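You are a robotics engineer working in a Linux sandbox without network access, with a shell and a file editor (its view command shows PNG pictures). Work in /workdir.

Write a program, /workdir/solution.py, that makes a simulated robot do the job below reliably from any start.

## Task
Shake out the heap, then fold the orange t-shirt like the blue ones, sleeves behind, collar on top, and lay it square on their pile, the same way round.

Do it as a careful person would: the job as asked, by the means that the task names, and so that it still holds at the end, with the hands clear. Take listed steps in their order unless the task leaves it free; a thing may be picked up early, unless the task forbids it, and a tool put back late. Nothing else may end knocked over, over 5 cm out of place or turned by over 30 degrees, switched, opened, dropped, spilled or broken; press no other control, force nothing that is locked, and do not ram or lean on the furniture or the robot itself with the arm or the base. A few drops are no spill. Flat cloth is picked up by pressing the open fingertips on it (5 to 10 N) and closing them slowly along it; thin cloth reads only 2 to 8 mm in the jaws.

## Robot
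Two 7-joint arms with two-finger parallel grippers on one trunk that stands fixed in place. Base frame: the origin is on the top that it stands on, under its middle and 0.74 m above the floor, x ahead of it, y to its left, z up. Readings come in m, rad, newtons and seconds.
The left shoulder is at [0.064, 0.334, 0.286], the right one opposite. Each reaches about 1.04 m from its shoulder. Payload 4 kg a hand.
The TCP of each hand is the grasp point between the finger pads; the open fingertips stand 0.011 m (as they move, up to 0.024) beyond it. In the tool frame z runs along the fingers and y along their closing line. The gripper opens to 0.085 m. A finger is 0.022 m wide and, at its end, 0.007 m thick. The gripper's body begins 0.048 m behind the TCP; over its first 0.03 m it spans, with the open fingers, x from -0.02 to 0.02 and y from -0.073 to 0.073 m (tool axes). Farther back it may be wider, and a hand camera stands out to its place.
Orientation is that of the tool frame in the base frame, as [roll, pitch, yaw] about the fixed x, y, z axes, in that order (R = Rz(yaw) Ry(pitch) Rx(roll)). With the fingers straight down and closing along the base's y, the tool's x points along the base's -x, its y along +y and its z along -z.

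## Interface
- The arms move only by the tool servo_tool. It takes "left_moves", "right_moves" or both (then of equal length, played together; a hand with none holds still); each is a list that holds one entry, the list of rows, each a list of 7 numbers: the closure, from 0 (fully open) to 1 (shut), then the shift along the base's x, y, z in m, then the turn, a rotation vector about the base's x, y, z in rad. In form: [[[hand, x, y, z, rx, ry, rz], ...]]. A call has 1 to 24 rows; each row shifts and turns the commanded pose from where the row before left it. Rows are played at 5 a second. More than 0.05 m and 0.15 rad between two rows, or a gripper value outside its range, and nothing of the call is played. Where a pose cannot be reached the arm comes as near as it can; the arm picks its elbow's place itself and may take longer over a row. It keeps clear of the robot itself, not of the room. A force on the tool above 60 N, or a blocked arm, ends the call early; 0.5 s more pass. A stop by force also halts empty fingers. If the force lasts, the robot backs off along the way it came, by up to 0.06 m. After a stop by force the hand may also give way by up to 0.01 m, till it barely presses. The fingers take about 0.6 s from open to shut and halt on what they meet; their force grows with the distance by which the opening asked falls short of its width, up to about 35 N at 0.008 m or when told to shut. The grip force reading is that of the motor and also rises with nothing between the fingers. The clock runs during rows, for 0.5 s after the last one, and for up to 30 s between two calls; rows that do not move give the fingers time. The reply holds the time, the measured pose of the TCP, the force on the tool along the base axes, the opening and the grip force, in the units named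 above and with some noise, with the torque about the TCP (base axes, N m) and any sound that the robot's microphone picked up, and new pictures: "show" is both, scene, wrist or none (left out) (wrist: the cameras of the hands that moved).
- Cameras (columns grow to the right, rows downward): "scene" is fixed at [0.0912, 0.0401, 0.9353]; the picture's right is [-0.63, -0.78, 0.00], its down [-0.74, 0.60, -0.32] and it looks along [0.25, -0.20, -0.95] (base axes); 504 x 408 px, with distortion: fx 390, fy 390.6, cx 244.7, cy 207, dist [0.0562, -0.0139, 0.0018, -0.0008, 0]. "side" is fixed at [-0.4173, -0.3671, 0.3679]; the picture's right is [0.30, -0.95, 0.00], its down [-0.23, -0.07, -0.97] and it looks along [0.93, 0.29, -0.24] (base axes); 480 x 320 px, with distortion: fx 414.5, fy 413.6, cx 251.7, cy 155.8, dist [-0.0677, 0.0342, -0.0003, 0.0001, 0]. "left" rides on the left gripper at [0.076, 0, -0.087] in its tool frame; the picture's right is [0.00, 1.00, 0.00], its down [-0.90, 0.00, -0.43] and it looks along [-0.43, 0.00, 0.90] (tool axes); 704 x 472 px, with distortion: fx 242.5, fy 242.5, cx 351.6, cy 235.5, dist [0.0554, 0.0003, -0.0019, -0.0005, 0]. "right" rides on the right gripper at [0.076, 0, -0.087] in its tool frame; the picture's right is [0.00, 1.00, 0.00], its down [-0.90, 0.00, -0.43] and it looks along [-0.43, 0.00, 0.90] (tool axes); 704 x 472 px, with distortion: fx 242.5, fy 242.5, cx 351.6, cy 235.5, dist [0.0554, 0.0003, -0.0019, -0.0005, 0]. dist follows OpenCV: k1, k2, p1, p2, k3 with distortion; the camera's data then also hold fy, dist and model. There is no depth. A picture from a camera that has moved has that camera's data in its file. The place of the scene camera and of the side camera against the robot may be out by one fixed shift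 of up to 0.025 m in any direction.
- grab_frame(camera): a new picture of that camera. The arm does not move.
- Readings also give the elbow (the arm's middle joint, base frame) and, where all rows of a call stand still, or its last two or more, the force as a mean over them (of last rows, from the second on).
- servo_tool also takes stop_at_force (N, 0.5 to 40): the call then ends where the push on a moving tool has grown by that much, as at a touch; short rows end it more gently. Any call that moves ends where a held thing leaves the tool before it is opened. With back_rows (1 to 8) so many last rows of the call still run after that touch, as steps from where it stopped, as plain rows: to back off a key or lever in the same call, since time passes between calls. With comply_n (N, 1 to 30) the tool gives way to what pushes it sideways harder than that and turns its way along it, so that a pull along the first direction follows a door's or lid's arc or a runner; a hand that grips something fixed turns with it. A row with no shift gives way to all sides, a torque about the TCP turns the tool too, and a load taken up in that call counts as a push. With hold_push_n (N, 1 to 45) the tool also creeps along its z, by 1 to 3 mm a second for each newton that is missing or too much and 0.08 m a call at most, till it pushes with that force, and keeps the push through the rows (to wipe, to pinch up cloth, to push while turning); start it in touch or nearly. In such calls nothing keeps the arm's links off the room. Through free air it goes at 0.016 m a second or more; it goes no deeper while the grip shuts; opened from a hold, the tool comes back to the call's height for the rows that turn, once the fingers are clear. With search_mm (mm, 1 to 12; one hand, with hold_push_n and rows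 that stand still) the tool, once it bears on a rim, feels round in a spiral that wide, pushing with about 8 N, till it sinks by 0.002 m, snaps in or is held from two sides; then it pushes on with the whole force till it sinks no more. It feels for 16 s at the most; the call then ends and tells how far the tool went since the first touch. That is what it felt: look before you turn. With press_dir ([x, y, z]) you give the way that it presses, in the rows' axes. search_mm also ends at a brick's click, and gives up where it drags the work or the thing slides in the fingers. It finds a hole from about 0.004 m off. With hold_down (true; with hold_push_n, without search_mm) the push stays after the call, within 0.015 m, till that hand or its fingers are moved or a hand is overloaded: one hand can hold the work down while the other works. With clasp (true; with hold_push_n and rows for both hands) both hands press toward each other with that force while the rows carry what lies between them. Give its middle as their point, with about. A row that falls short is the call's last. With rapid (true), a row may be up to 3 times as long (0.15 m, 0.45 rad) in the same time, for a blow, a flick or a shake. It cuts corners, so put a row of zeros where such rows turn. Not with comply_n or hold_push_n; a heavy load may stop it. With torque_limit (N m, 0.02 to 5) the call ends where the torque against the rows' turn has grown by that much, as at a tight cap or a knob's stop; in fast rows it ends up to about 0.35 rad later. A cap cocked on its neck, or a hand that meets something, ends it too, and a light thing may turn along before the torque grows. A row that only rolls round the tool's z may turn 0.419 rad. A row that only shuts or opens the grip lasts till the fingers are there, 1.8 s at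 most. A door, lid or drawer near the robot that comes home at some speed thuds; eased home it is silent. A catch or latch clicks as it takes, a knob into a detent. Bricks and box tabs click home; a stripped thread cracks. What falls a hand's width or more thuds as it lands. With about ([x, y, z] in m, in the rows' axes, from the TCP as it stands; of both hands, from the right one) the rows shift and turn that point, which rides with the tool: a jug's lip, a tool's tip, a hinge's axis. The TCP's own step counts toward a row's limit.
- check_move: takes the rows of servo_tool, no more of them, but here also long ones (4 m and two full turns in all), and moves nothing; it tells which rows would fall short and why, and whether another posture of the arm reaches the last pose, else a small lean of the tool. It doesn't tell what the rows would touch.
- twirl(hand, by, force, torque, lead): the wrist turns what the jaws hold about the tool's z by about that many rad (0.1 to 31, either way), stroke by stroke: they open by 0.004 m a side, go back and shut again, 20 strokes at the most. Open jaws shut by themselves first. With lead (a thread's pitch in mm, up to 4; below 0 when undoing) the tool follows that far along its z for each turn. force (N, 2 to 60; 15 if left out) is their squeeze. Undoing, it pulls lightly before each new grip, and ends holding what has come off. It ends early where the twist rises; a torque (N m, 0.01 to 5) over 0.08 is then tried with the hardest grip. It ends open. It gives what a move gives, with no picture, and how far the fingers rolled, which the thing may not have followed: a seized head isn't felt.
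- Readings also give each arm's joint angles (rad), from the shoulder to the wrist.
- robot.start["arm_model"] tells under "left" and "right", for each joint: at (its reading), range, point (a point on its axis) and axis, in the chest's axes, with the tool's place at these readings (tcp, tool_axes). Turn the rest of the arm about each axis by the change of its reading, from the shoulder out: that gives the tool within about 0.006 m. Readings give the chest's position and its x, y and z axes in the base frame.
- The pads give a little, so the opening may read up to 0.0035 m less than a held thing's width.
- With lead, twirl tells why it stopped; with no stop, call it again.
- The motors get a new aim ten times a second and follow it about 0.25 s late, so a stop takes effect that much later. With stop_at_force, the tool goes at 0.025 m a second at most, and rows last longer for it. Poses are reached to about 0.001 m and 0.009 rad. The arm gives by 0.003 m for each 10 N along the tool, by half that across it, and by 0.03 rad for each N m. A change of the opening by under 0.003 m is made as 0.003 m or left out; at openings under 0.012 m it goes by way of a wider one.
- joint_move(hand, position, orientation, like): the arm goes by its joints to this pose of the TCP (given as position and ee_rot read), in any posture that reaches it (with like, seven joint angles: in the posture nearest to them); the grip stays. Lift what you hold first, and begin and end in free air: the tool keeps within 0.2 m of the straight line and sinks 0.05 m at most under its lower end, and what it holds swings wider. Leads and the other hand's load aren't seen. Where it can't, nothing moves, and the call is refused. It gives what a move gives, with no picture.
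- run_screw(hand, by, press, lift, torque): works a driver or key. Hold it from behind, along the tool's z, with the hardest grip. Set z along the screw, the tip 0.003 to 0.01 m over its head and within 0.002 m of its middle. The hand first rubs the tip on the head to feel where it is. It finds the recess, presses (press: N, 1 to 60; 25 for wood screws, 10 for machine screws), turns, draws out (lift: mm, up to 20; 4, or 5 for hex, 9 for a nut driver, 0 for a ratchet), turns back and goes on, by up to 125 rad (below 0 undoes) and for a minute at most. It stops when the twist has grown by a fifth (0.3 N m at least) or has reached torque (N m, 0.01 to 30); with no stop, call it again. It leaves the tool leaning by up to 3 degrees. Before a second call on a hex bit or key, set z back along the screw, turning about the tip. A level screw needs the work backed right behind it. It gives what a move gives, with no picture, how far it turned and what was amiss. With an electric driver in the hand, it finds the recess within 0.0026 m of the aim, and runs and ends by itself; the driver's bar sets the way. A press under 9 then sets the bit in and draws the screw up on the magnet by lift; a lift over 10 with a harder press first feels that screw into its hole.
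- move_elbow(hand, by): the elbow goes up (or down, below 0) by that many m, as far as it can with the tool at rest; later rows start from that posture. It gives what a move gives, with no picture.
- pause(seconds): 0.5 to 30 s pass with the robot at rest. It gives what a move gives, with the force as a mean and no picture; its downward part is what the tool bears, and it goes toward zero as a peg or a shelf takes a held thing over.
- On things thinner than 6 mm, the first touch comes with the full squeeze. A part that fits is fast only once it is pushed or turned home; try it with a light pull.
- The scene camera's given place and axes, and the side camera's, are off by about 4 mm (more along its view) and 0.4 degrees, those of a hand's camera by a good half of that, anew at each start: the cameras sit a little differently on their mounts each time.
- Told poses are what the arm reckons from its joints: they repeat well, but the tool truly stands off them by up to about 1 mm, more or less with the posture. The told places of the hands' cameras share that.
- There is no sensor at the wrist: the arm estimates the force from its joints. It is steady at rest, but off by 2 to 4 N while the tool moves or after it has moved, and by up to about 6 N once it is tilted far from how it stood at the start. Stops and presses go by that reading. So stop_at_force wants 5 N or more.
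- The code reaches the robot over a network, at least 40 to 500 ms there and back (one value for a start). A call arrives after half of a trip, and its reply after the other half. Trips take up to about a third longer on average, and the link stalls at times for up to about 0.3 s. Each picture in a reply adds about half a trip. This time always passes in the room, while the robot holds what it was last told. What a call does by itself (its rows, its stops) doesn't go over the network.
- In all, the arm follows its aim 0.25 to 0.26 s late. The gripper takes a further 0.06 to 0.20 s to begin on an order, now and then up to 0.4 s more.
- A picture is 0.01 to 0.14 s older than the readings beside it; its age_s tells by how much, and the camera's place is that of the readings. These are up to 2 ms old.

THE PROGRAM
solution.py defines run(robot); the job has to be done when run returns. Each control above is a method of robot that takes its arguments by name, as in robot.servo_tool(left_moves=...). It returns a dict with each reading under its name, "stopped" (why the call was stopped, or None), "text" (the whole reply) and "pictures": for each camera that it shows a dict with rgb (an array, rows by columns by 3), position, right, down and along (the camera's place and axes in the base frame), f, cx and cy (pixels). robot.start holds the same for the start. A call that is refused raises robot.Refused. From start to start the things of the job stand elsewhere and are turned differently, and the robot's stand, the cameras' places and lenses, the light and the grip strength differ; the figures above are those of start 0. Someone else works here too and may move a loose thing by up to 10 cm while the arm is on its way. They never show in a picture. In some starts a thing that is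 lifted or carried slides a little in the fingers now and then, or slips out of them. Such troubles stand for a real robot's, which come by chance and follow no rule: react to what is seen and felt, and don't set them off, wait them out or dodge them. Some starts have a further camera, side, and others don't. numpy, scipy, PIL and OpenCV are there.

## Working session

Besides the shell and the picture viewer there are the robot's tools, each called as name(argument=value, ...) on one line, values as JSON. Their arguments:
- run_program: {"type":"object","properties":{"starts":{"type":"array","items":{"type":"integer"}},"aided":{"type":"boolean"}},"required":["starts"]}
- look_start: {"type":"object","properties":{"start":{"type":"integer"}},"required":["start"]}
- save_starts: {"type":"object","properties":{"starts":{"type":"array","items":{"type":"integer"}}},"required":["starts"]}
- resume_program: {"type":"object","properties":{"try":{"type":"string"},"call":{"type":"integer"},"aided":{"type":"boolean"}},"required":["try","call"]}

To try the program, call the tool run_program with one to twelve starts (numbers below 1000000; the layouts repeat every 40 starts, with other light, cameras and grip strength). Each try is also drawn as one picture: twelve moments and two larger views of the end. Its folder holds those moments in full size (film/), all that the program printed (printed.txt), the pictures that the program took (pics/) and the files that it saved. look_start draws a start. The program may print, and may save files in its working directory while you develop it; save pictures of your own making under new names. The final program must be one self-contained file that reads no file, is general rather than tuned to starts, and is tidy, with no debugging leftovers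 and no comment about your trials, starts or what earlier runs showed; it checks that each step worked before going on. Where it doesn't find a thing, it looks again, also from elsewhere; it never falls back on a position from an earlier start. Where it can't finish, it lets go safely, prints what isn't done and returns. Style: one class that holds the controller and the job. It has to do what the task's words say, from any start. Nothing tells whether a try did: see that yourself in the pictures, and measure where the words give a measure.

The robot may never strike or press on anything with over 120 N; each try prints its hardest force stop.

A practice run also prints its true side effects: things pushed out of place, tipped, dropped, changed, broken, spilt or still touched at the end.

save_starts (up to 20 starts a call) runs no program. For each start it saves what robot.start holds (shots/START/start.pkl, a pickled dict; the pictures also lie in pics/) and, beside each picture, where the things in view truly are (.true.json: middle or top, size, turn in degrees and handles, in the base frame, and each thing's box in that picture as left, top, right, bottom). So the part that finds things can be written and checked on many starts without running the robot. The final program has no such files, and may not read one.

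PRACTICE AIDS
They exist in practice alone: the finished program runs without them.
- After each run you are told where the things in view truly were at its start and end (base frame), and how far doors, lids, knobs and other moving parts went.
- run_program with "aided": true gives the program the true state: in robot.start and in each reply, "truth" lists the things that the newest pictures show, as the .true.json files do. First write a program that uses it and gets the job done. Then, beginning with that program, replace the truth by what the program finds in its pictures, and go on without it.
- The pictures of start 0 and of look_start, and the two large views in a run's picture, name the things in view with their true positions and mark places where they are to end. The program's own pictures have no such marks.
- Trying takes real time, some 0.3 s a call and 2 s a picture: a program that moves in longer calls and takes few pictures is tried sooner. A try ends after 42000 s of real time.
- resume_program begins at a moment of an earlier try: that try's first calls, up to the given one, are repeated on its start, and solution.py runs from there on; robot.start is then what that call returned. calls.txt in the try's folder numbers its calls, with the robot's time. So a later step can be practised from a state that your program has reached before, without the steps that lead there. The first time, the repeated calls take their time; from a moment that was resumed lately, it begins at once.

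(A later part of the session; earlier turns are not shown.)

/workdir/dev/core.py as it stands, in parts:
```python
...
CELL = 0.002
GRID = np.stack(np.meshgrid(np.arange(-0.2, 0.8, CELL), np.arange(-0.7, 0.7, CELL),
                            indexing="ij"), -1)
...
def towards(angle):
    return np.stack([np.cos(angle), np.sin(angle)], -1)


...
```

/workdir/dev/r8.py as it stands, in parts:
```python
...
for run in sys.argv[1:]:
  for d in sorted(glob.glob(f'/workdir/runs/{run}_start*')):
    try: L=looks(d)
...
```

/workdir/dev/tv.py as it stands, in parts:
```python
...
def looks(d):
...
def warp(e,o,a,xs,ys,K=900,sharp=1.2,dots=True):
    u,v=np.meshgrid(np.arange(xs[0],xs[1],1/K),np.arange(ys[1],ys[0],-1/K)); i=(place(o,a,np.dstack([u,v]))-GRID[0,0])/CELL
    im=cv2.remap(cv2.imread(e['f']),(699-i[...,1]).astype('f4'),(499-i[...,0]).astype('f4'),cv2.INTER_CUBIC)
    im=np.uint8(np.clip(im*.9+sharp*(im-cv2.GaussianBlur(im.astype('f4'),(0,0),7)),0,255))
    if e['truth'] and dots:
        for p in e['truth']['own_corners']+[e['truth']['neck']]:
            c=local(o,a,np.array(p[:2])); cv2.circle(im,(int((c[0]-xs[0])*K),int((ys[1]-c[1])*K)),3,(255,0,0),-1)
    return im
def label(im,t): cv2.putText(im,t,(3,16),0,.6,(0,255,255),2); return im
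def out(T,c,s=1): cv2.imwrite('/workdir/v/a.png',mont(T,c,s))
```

```bash
cd /workdir; for d in runs/015_start*; do echo "== $d"; grep -E "LAY|SETBACK|STACK|is flat True|SLIDE|landed|Traceback|\] end" $d/log.txt | cut -c1-110 | awk '/LAY/{printf "%s ",$2; next}{print ""; printf "%s",$0}END{print ""}' ; done
```

```text
== runs/015_start5003
rope rope diam rope diam swap swap flat flat flat flat flat diam sleeves sleeves sleeves sleeves flat 
[888s 8177 #390] end l [0.36, 0.5, 0.33] F[0.7, -0.1, -0.1] w0.0852 r [0.293, 0.01, 0.464] F[-0.4, 0.6, 0.2] w
== runs/015_start5005
rope rope flap diam flat flat 
   is flat True
   landed [-0.054  0.097]
STACK OK [[-0.098, -0.091, 0.098, 0.104], [-0.118, -0.113, 0.115, 0.125]]
[469s 4380 #194] end l [0.428, 0.385, 0.463] F[0.5, -1.2, 0.3] w0.0847 r [0.359, -0.5, 0.329] F[0.9, -0.4, -0.
== runs/015_start5007
rope rope rope diam sleeves flat 
   is flat True
  SLIDE 21.2 ([[0.018, -0.012], [0.085, 0.402]], ['left', 'right'])
   landed [-0.041  0.094]
STACK OK [[-0.1, -0.087, 0.106, 0.114], [-0.116, -0.112, 0.093, 0.104]]
[517s 4805 #218] end l [0.501, 0.045, 0.413] F[0.4, 0.7, -1.0] w0.0851 r [0.359, -0.5, 0.329] F[-0.9, -0.5, -2
== runs/015_start5011
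rope diam flat 
   is flat True
  SLIDE 10.8 ([[0.07, 0.021], [0.07, 0.441]], ['left', 'right'])
   landed [-0.086  0.106]
   landed [-0.094  0.097]
STACK OK [[-0.099, -0.095, 0.1, 0.108], [-0.117, -0.113, 0.107, 0.119]]
[326s 3436 #166] end l [0.36, 0.5, 0.33] F[-0.9, 0.1, 0.0] w0.0853 r [0.478, 0.017, 0.412] F[0.0, 0.5, 0.6] w0
== runs/015_start5015
rope flap rope diam sleeves rope diam rope diam diam sleeves flat 
   is flat True
  SLIDE 31.6 ([[0.038, -0.039], [0.105, 0.375]], ['left', 'right'])
   landed [-0.09   0.075]
STACK BAD [[-0.104, -0.097, 0.093, 0.101], [-0.123, -0.118, 0.089, 0.099]]
[755s 7234 #351] end l [0.453, 0.088, 0.462] F[1.5, 1.0, 1.2] w0.0852 r [0.36, -0.5, 0.33] F[0.6, 0.1, -1.1] w
== runs/015_start5016
rope flap rope diam sleeves diam sleeves flat 
   is flat True
  SLIDE 18.7 ([[0.07, -0.021], [0.07, 0.399]], ['left', 'right'])
   landed [-0.057  0.099]
   landed [-0.07   0.093]
STACK BAD [[-0.084, -0.081, 0.093, 0.096], [-0.123, -0.12, 0.091, 0.1]]rope rope diam rope flap diam sleeves flat 
   is flat True
  SLIDE 18.7 ([[0.082, 0.003], [0.015, 0.417]], ['left', 'right'])
   landed [-0.053  0.105]
   landed [-0.074  0.083]
[1068s 9856 #511] end l [0.36, 0.5, 0.329] F[-0.5, -2.4, 1.0] w0.0852 r [0.418, 0.045, 0.447] F[-0.3, -0.2, 2.
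== runs/015_start5020
rope flap rope diam sleeves swap flat 
[339s 3076 #127] SETBACK an arm cannot go that way l [0.014, -0.208, 0.134] F[0.3, 2.2, 2.5] w0.0364 r [0.267,flat 
   is flat True
  SLIDE 37.1 ([[0.002, -0.024], [0.102, 0.384]], ['left', 'right'])
   landed [-0.057  0.093]
STACK BAD [[-0.077, -0.067, 0.108, 0.113], [-0.118, -0.113, 0.098, 0.111]]rope flap rope diam swap flat rope diam 
[1009s 8971 #415] end l [0.369, 0.11, 0.464] F[0.2, 0.5, 3.6] w0.0853 r [0.36, -0.5, 0.329] F[-1.8, 1.6, 0.8] 
== runs/015_start5022
rope flap diam 
[146s 1355 #60] SETBACK an arm cannot go that way l [-0.019, -0.042, 0.34] F[3.5, -2.4, 0.4] w0.004 r [0.33, -rope diam sleeves flat 
   is flat True
  SLIDE 23.6 ([[0.042, -0.048], [0.142, 0.36]], ['left', 'right'])
   landed [-0.057  0.078]
STACK BAD [[-0.091, -0.087, 0.093, 0.102], [-0.124, -0.121, 0.075, 0.089]]rope flap diam sleeves flat 
   is flat True
  SLIDE 21.6 ([[0.042, -0.048], [0.142, 0.36]], ['left', 'right'])
   landed [-0.08   0.098]
STACK OK [[-0.107, -0.098, 0.097, 0.105], [-0.117, -0.112, 0.099, 0.11]]
[958s 9128 #422] end l [0.36, 0.499, 0.33] F[0.0, 0.3, -1.0] w0.0851 r [0.468, 0.009, 0.412] F[-0.5, -1.8, -0.
== runs/015_start5026
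rope flap diam swap flat 
   is flat True
  SLIDE 13.6 ([[0.094, 0.001], [0.128, 0.419]], ['left', 'right'])
   landed [-0.1    0.077]
   landed [-0.091  0.106]
   landed [-0.102  0.105]
STACK BAD [[-0.12, -0.113, 0.103, 0.112], [-0.12, -0.115, 0.092, 0.11]]rope rope rope diam sleeves flat 
   is flat True
  SLIDE 11.3 ([[0.042, 0.006], [0.142, 0.414]], ['left', 'right'])
   landed [-0.064  0.107]
   landed [-0.09   0.092]
STACK BAD [[-0.097, -0.091, 0.094, 0.098], [-0.113, -0.108, 0.095, 0.104]]
[909s 7769 #419] end l [0.498, 0.049, 0.413] F[1.0, 2.2, 0.7] w0.0853 r [0.36, -0.5, 0.33] F[0.6, -0.7, 0.9] w
== runs/015_start5029
rope flap diam swap flat 
   is flat True
  SLIDE 53.3 ([[0.066, -0.029], [0.032, 0.389]], ['left', 'right'])
   landed [-0.013  0.083]
STACK BAD [[-0.127, -0.118, 0.096, 0.1], [-0.118, -0.113, 0.089, 0.106]]rope flap rope rope flap diam sleeves 
[862s 8509 #331] end l [0.349, 0.091, 0.462] F[-1.3, -1.6, -0.2] w0.0851 r [0.359, -0.5, 0.33] F[3.1, 0.0, -0.
== runs/015_start5033
rope flap rope diam flat 
   is flat True
   landed [-0.077  0.097]
STACK BAD [[-0.099, -0.091, 0.103, 0.111], [-0.121, -0.116, 0.094, 0.105]]rope rope rope diam sleeves flat 
   is flat True
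   landed [-0.072  0.1  ]
   landed [-0.069  0.096]
STACK OK [[-0.094, -0.089, 0.091, 0.098], [-0.119, -0.115, 0.101, 0.108]]
[762s 6224 #362] end l [0.425, 0.316, 0.462] F[-1.2, 0.5, -2.4] w0.0852 r [0.36, -0.5, 0.329] F[0.4, -1.7, 1.0
== runs/015_start5036
rope flap diam flat swap flat 
   is flat True
  SLIDE 22.5 ([[0.058, 0.03], [0.125, 0.444]], ['left', 'right'])
   landed [-0.078  0.086]
STACK BAD [[-0.119, -0.112, 0.098, 0.102], [-0.107, -0.1, 0.132, 0.143]]rope flap rope rope rope diam sleeves flat flat diam rope diam 
[1024s 8488 #447] end l [0.264, -0.012, 0.463] F[-0.2, 0.4, -0.4] w0.0852 r [0.36, -0.5, 0.33] F[1.0, -0.9, -0
```

```bash
cd /workdir/dev; cat > r13.py <<'EOF'
"""all ends of a run, collar up"""
from tv import *
T=[]
for d in sorted(glob.glob(f'/workdir/runs/{sys.argv[1]}_start*')):
    for e in looks(d):
        if e['tag']!='end': continue
        p=e['pile']; B=warp(e,p.centre,p.collar,(-.14,.14),(-.14,.15),1300,dots=False)
        w,h=p.size/2; cv2.rectangle(B,(int((.14-w)*1300),int((.15-h)*1300)),(int((.14+w)*1300),int((.15+h)*1300)),(255,255,255),1)
        m=re.search(r'STACK (\w+)',e['txt']); T.append(label(B,f"{d[-4:]} {m and m[1]} z{e['truth'] and e['truth']['top_z']}"))
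out(T,5)
EOF
python3 r13.py 015
```

```text
(no output)
```

View /workdir/v/a.png

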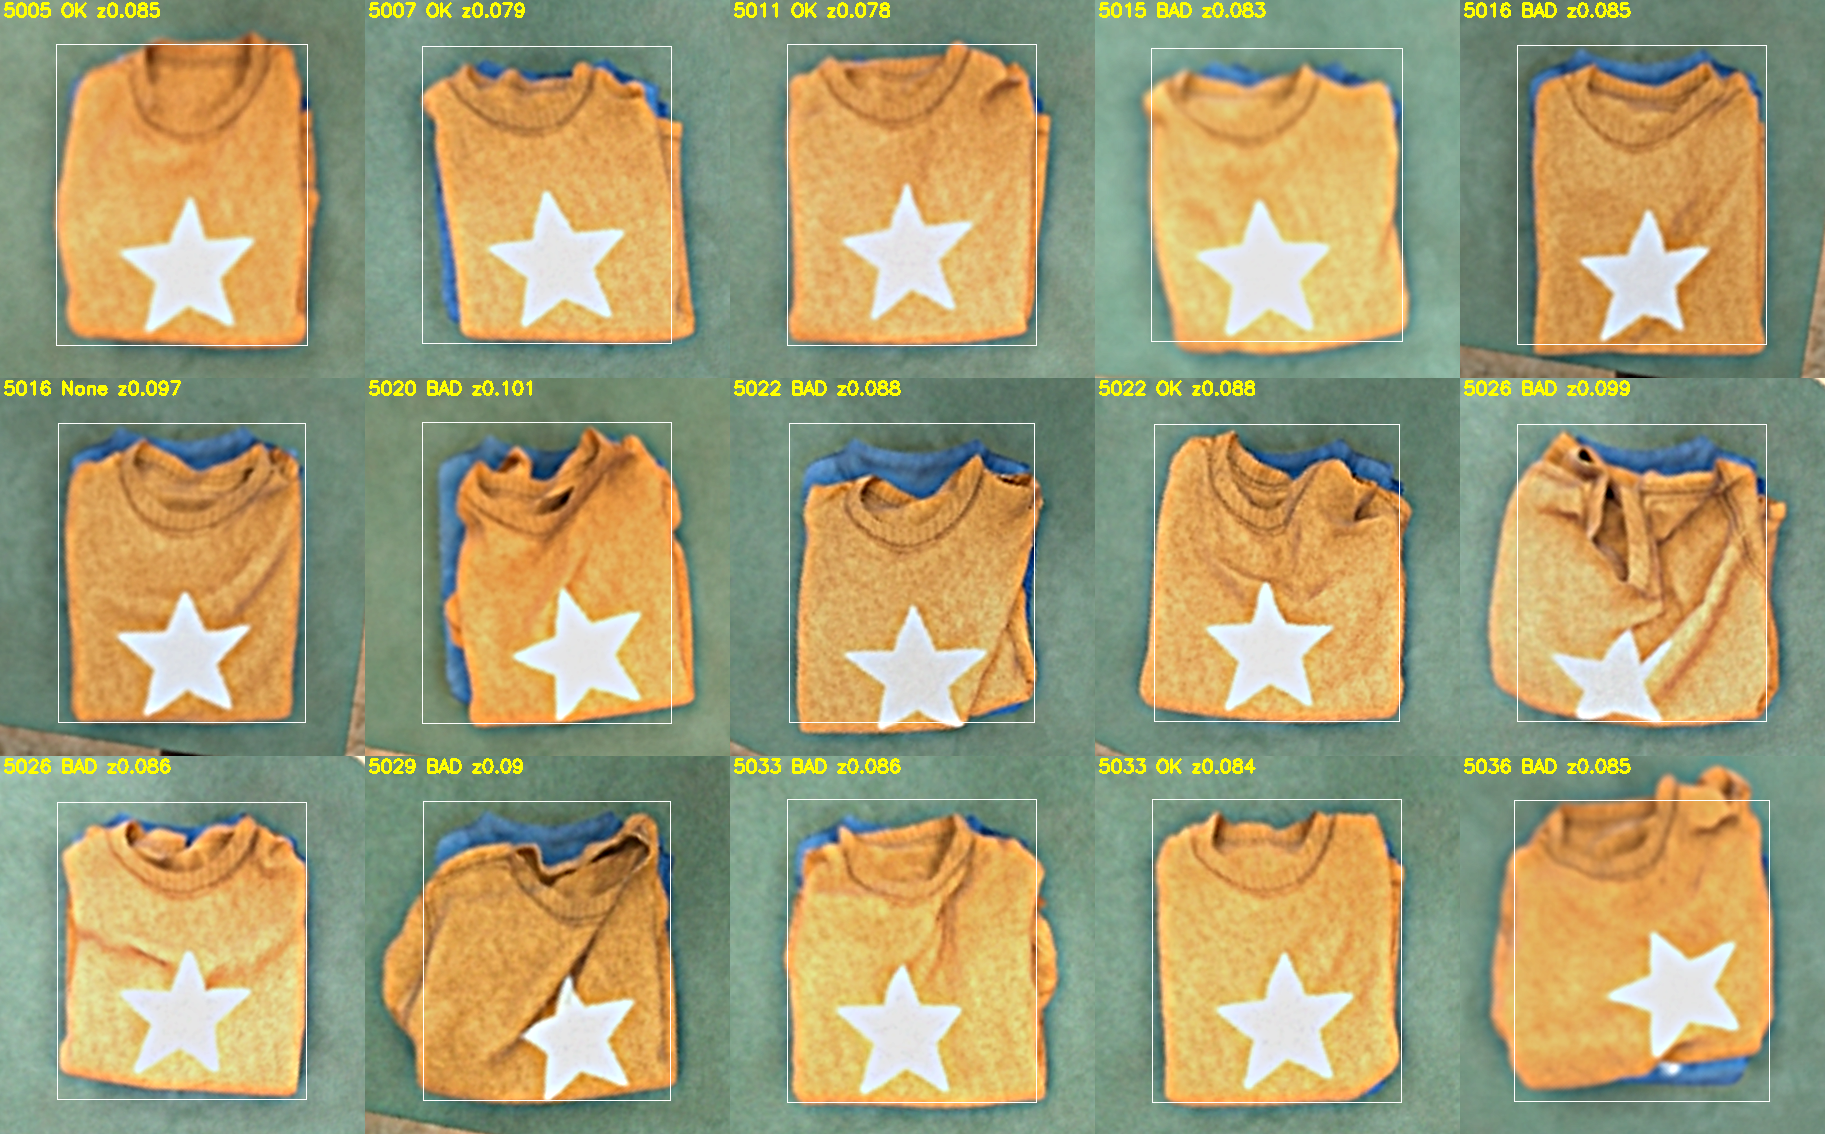

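```bash
cd /workdir/dev; cat p1.py; python3 p1.py 015 5020,5026:0,5029,5036
```

```text
"""p1.py run start[:k],...: flat lay and side folds"""
from tv import *
T=[]
for s in sys.argv[2].split(','):
    s,k=(s+':0').split(':')[:2]; L=looks(f'/workdir/runs/{sys.argv[1]}_start{s}')
    i=[i for i,e in enumerate(L) if 'is flat True' in e['txt']][int(k)]; o,a=axes(L[i]['txt'])
    es=[L[i]]+list(itertools.takewhile(lambda e:e['tag']=='side',L[i+1:]))
    if len(es)>4: es=es[:3]+es[-1:]
    row=[label(warp(e,o,a,(-.24,.27),(-.04,.46),850),s+' '+e['tag']) for e in es]; T+=row+[0*row[0]]*(4-len(row))
out(T,4)
```

View /workdir/v/a.png

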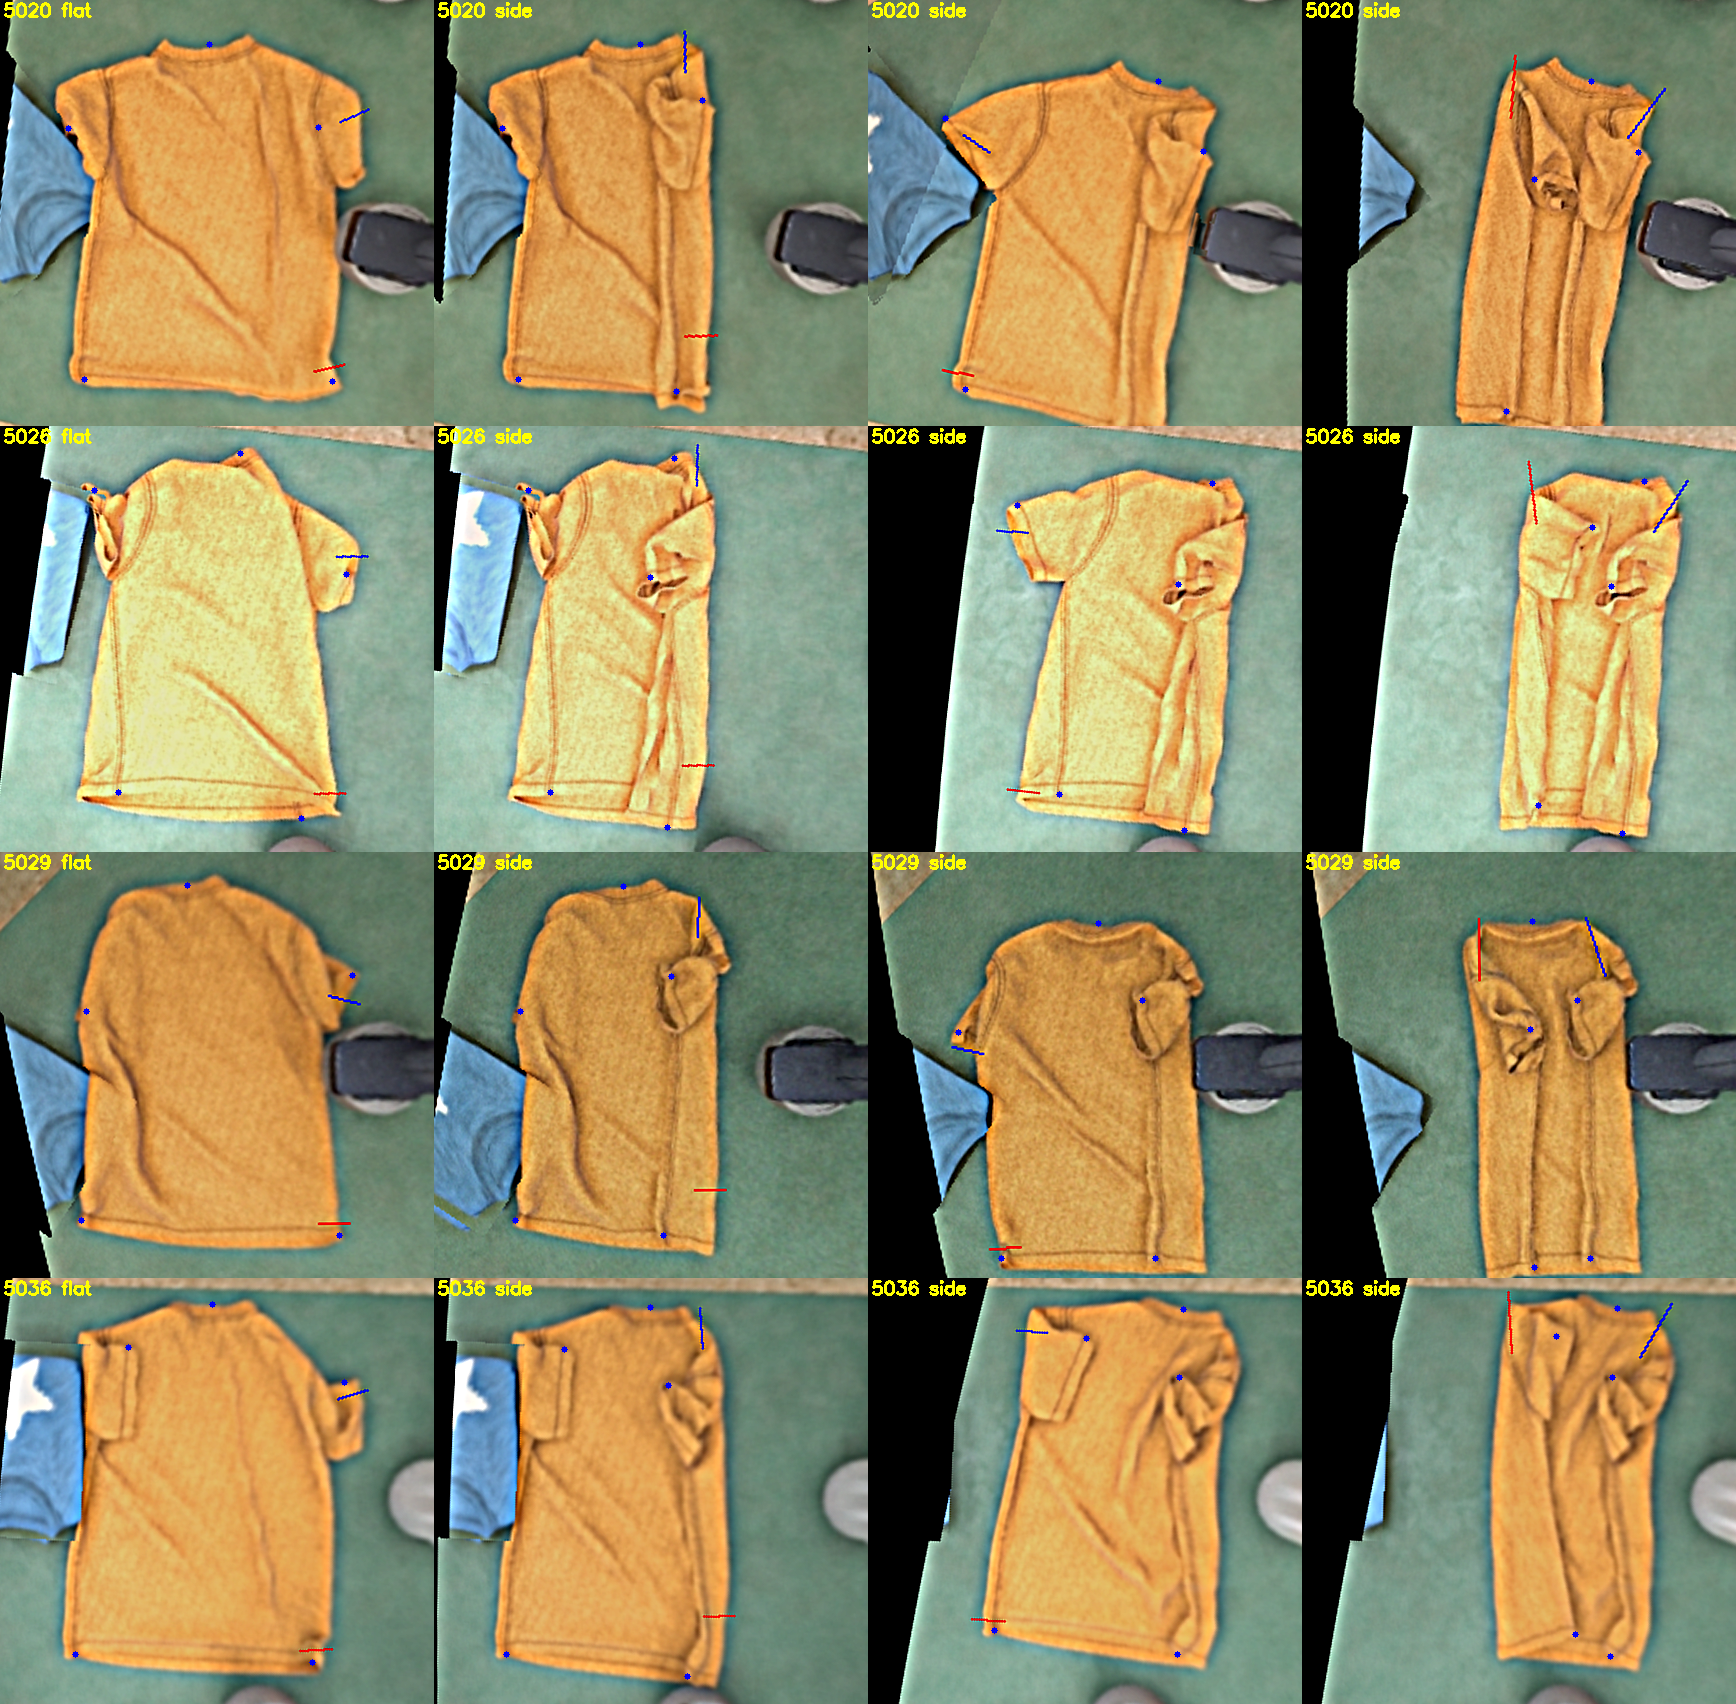

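```bash
cd /workdir/dev; cat > r14.py <<'EOF'
"""all flat lays of a run"""
from tv import *
T=[]
for run in sys.argv[1].split(','):
  for d in sorted(glob.glob(f'/workdir/runs/{run}_start*')):
    L=looks(d)
    for i,e in enumerate(L):
        if e['tag']!='flat' or 'is flat' not in e['txt']: continue
        m=re.findall(r'flat \[ ?(\S+) +(\S+) *\] (\S+) (\S+) (\S+) (\S+)',e['txt'])[-1]; v=[float(x) for x in m]
        ok='is flat True' in e['txt']
        if len(sys.argv)>2 and str(ok)!=sys.argv[2]: continue
        im=label(warp(e,np.array(v[:2]),towards(np.radians(v[2])),(-.25,.25),(-.04,.46),720),f"{d[-4:]} {L[i-2]['tag'][:4]}>{L[i-1]['tag'][:4]} {ok} {v[3]}")
        cv2.putText(im,f"{v[4]} {v[5]}",(3,352),0,.6,(0,255,255),2); T.append(im)
out(T,5)
EOF
python3 r14.py 015 True
```

```text
(no output)
```

View /workdir/v/a.png

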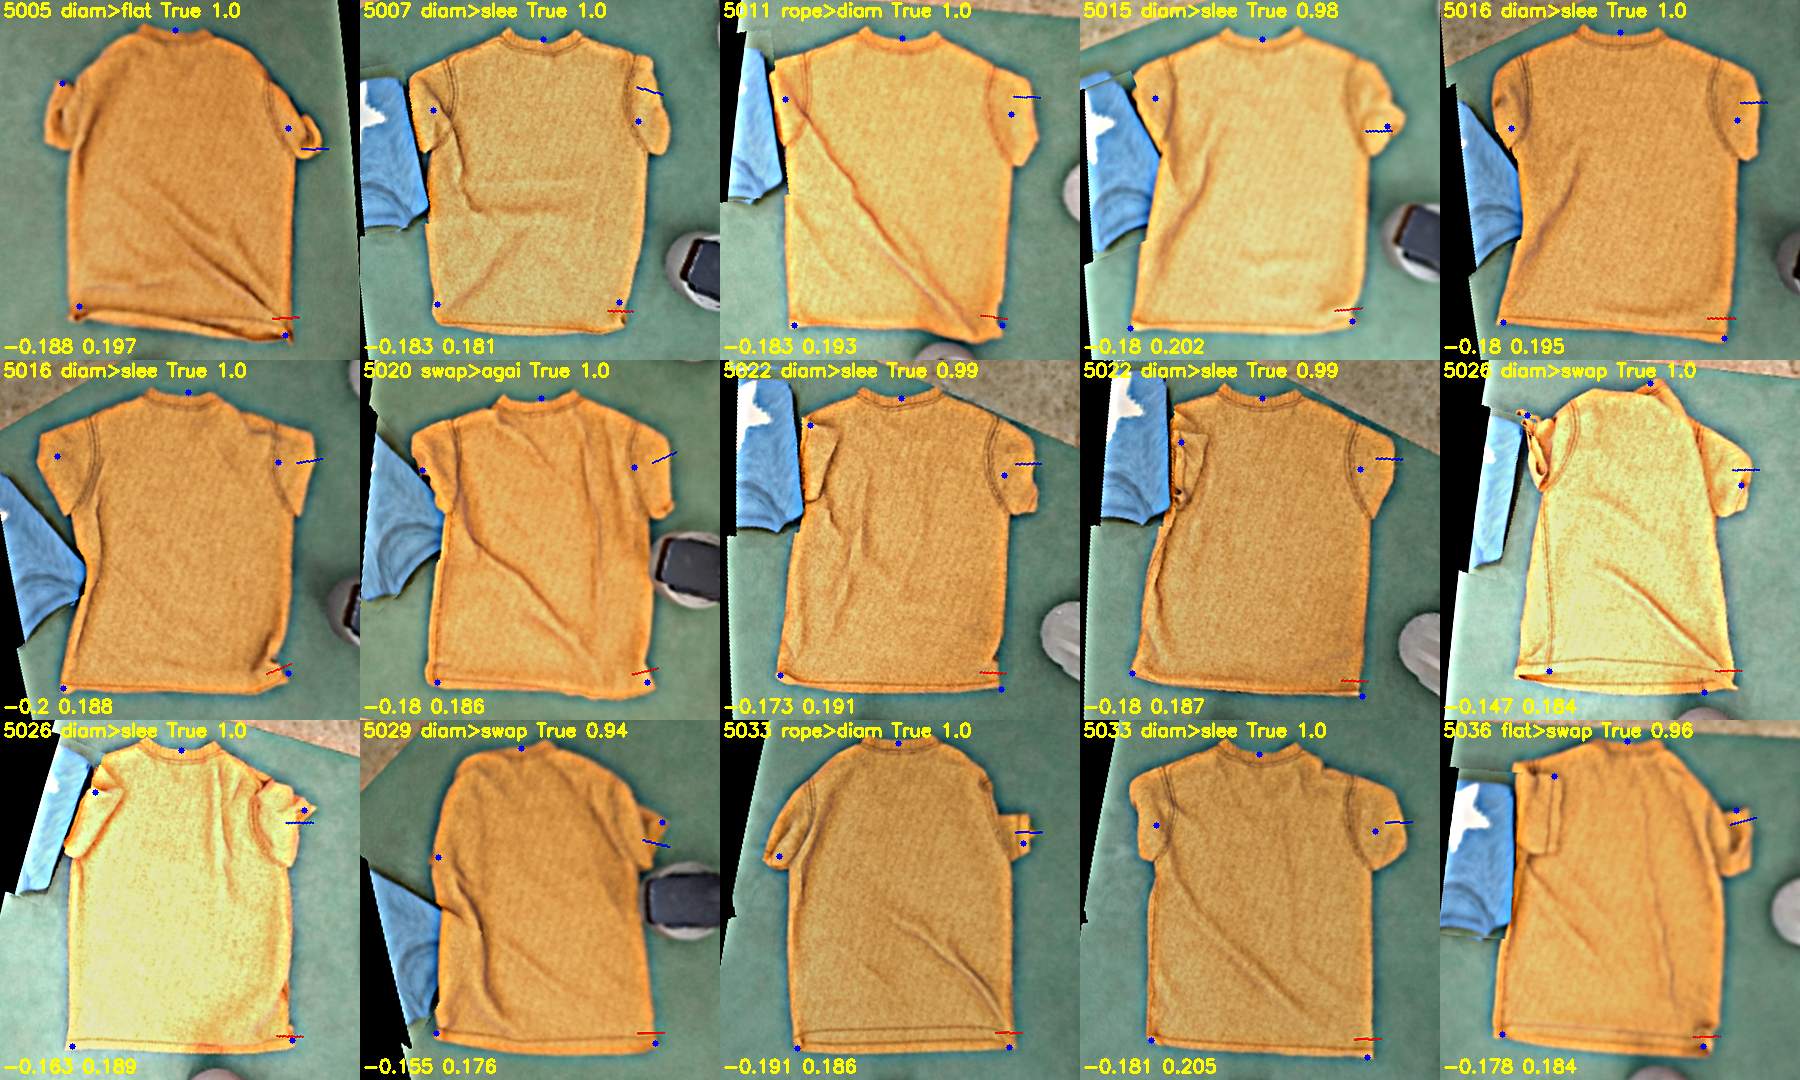

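```bash
cd /workdir/dev; cat > r15.py <<'EOF'
"""all looks of a start: r15.py run start from to"""
from tv import *
d=f'/workdir/runs/{sys.argv[1]}_start{sys.argv[2]}'; L=looks(d); a,b=int(sys.argv[3]),int(sys.argv[4]); T=[]
for i,e in list(enumerate(L))[a:b]:
    im=cv2.imread(e['f'])
    if e['truth']:
        for j,p in enumerate(e['truth']['own_corners']+[e['truth']['neck']]):
            q=(np.array(p[:2])-GRID[0,0])/CELL; cv2.circle(im,(int(699-q[1]),int(499-q[0])),3,[(255,0,0),(255,0,0),(0,0,0),(0,0,0),(255,255,255)][j],-1)
    T.append(label(im[110:440,150:570].copy(),f"{i} {e['tag']} {e['t']}"))
    print(i,e['tag'],*[l.strip()[:150] for l in e['txt'].split('\n') if re.search('shape|offers|  flat|LAY|SETB',l)],sep='\n    ')
out(T,4)
EOF
python3 r15.py 015 5003 3 19
```

```text
3
    diam
    shape 0.83 True corners False cuffs False
    offers [('rope', 200), ('rope', 209), ('rope', 217), ('rope', 230), ('rope', 236), ('diam', 172)] diameter 0.45
    LAY rope 2.0 ([0.42, -0.19], -45, 1)
4
    rope
    offers [('rope', 200), ('rope', 211), ('rope', 226), ('rope', 252), ('rope', 270), ('diam', 100)] diameter 0.496
    LAY diam 10.1 ([0.39, 0.1], -22, -1)
5
    diam
    shape 0.87 True corners True cuffs False
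    offers [('rope', 200), ('rope', 205), ('rope', 210), ('rope', 224), ('rope', 243), ('diam', 159), ('flat', 109), ('swap', 114)] diameter 0.498
    LAY swap 4.3 ([0.15, -0.24], -105, -1)
6
    swap
    shape 0.85 True corners True cuffs True
    offers [('rope', 200), ('rope', 207), ('rope', 236), ('rope', 241), ('rope', 273), ('diam', 166), ('flat', 45), ('swap', 80)] diameter 0.501
    LAY swap 4.0 ([0.22, -0.14], -82, -1)
7
    swap
    shape 0.8 None corners True cuffs False
    offers [('rope', 200), ('rope', 231), ('rope', 237), ('rope', 258), ('rope', 273), ('diam', 181), ('flat', 15), ('swap', 110)] diameter 0.465
    LAY flat 31.0 ([0.15, 0.2], 112, -1)
8
    flat
    flat [0.132 0.207] -71.6 0.83 -0.189 0.155
    flat [0.147 0.212] -73.7 0.86 -0.178 0.168
    shape 0.84 None corners False cuffs False
    offers [('rope', 200), ('rope', 207), ('rope', 223), ('rope', 224), ('rope', 271), ('diam', 168), ('flat', 45), ('swap', 140)] diameter 0.464
    LAY flat 36.9 ([0.15, 0.2], 112, -1)
9
    flat
    flat [0.166 0.216] -74.1 0.85 -0.186 0.176
    flat [0.167 0.217] -74.7 0.88 -0.188 0.177
    shape 0.82 None corners False cuffs False
    offers [('rope', 200), ('rope', 207), ('rope', 222), ('rope', 225), ('rope', 272), ('diam', 173), ('flat', 75), ('swap', 170)] diameter 0.454
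    LAY flat 37.4 ([0.17, 0.2], 105, -1)
10
    flat
    flat [0.186 0.212] -82.1 0.83 -0.192 0.18
    flat [0.184 0.213] -82.2 0.83 -0.195 0.178
    shape 0.82 None corners True cuffs False
    offers [('rope', 200), ('rope', 208), ('rope', 228), ('rope', 281), ('rope', 303), ('diam', 175), ('flat', 105), ('swap', 200)] diameter 0.467
    LAY flat 42.7 ([0.15, 0.2], 112, -1)
11
    flat
    flat [0.162 0.21 ] -73.0 0.85 -0.177 0.18
    flat [0.163 0.211] -75.2 0.84 -0.187 0.179
    shape 0.82 False corners False cuffs False
    offers [('rope', 200), ('rope', 206), ('rope', 216), ('rope', 228), ('rope', 245), ('diam', 175), ('flat', 135), ('swap', 230)] diameter 0.466
    LAY flat 43.3 ([0.2, 0.18], 90, -1)
12
    flat
    flat [0.222 0.192] -91.8 0.0 -0.183 0.161
    flat [0.233 0.192] -95.7 0.0 -0.192 0.157
    shape 0.83 False corners False cuffs False
    offers [('rope', 200), ('rope', 209), ('rope', 218), ('rope', 227), ('rope', 233), ('diam', 172), ('flat', 165), ('swap', 260)] diameter 0.482
    LAY diam 16.5 ([0.33, 0.02], 59, 1)
13
    diam
    shape 0.94 None corners False cuffs True
    offers [('rope', 200), ('rope', 207), ('rope', 213), ('rope', 221), ('rope', 232), ('diam', 200), ('sleeves', 45)] diameter 0.519
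    LAY sleeves 4.1 ([0.34, 0.0], 52, 1)
14
    sleeves
    shape 0.96 None corners True cuffs True
    offers [('rope', 200), ('rope', 202), ('rope', 203), ('rope', 204), ('rope', 271), ('diam', 200), ('sleeves', 85), ('flat', 150), ('swap', 245)] diame
    LAY sleeves 3.9 ([0.31, 0.0], 59, 1)
15
    sleeves
    shape 0.96 None corners True cuffs True
    offers [('rope', 200), ('rope', 201), ('rope', 204), ('rope', 268), ('rope', 269), ('diam', 200), ('sleeves', 125), ('flat', 150), ('swap', 245)] diam
    LAY sleeves 4.6 ([0.31, 0.04], 67, 1)
16
    sleeves
    shape 0.97 None corners True cuffs True
    offers [('rope', 200), ('rope', 201), ('rope', 269), ('rope', 272), ('diam', 200), ('sleeves', 165), ('flat', 150), ('swap', 245)] diameter 0.498
    LAY sleeves 14.4 ([0.31, 0.05], 59, 1)
17
    sleeves
    shape 0.95 None corners True cuffs True
    offers [('rope', 200), ('rope', 202), ('rope', 204), ('rope', 268), ('rope', 269), ('diam', 200), ('sleeves', 205), ('flat', 150), ('swap', 245)] diam
    LAY flat 46.3 ([0.17, 0.2], 105, -1)
18
    flat
```

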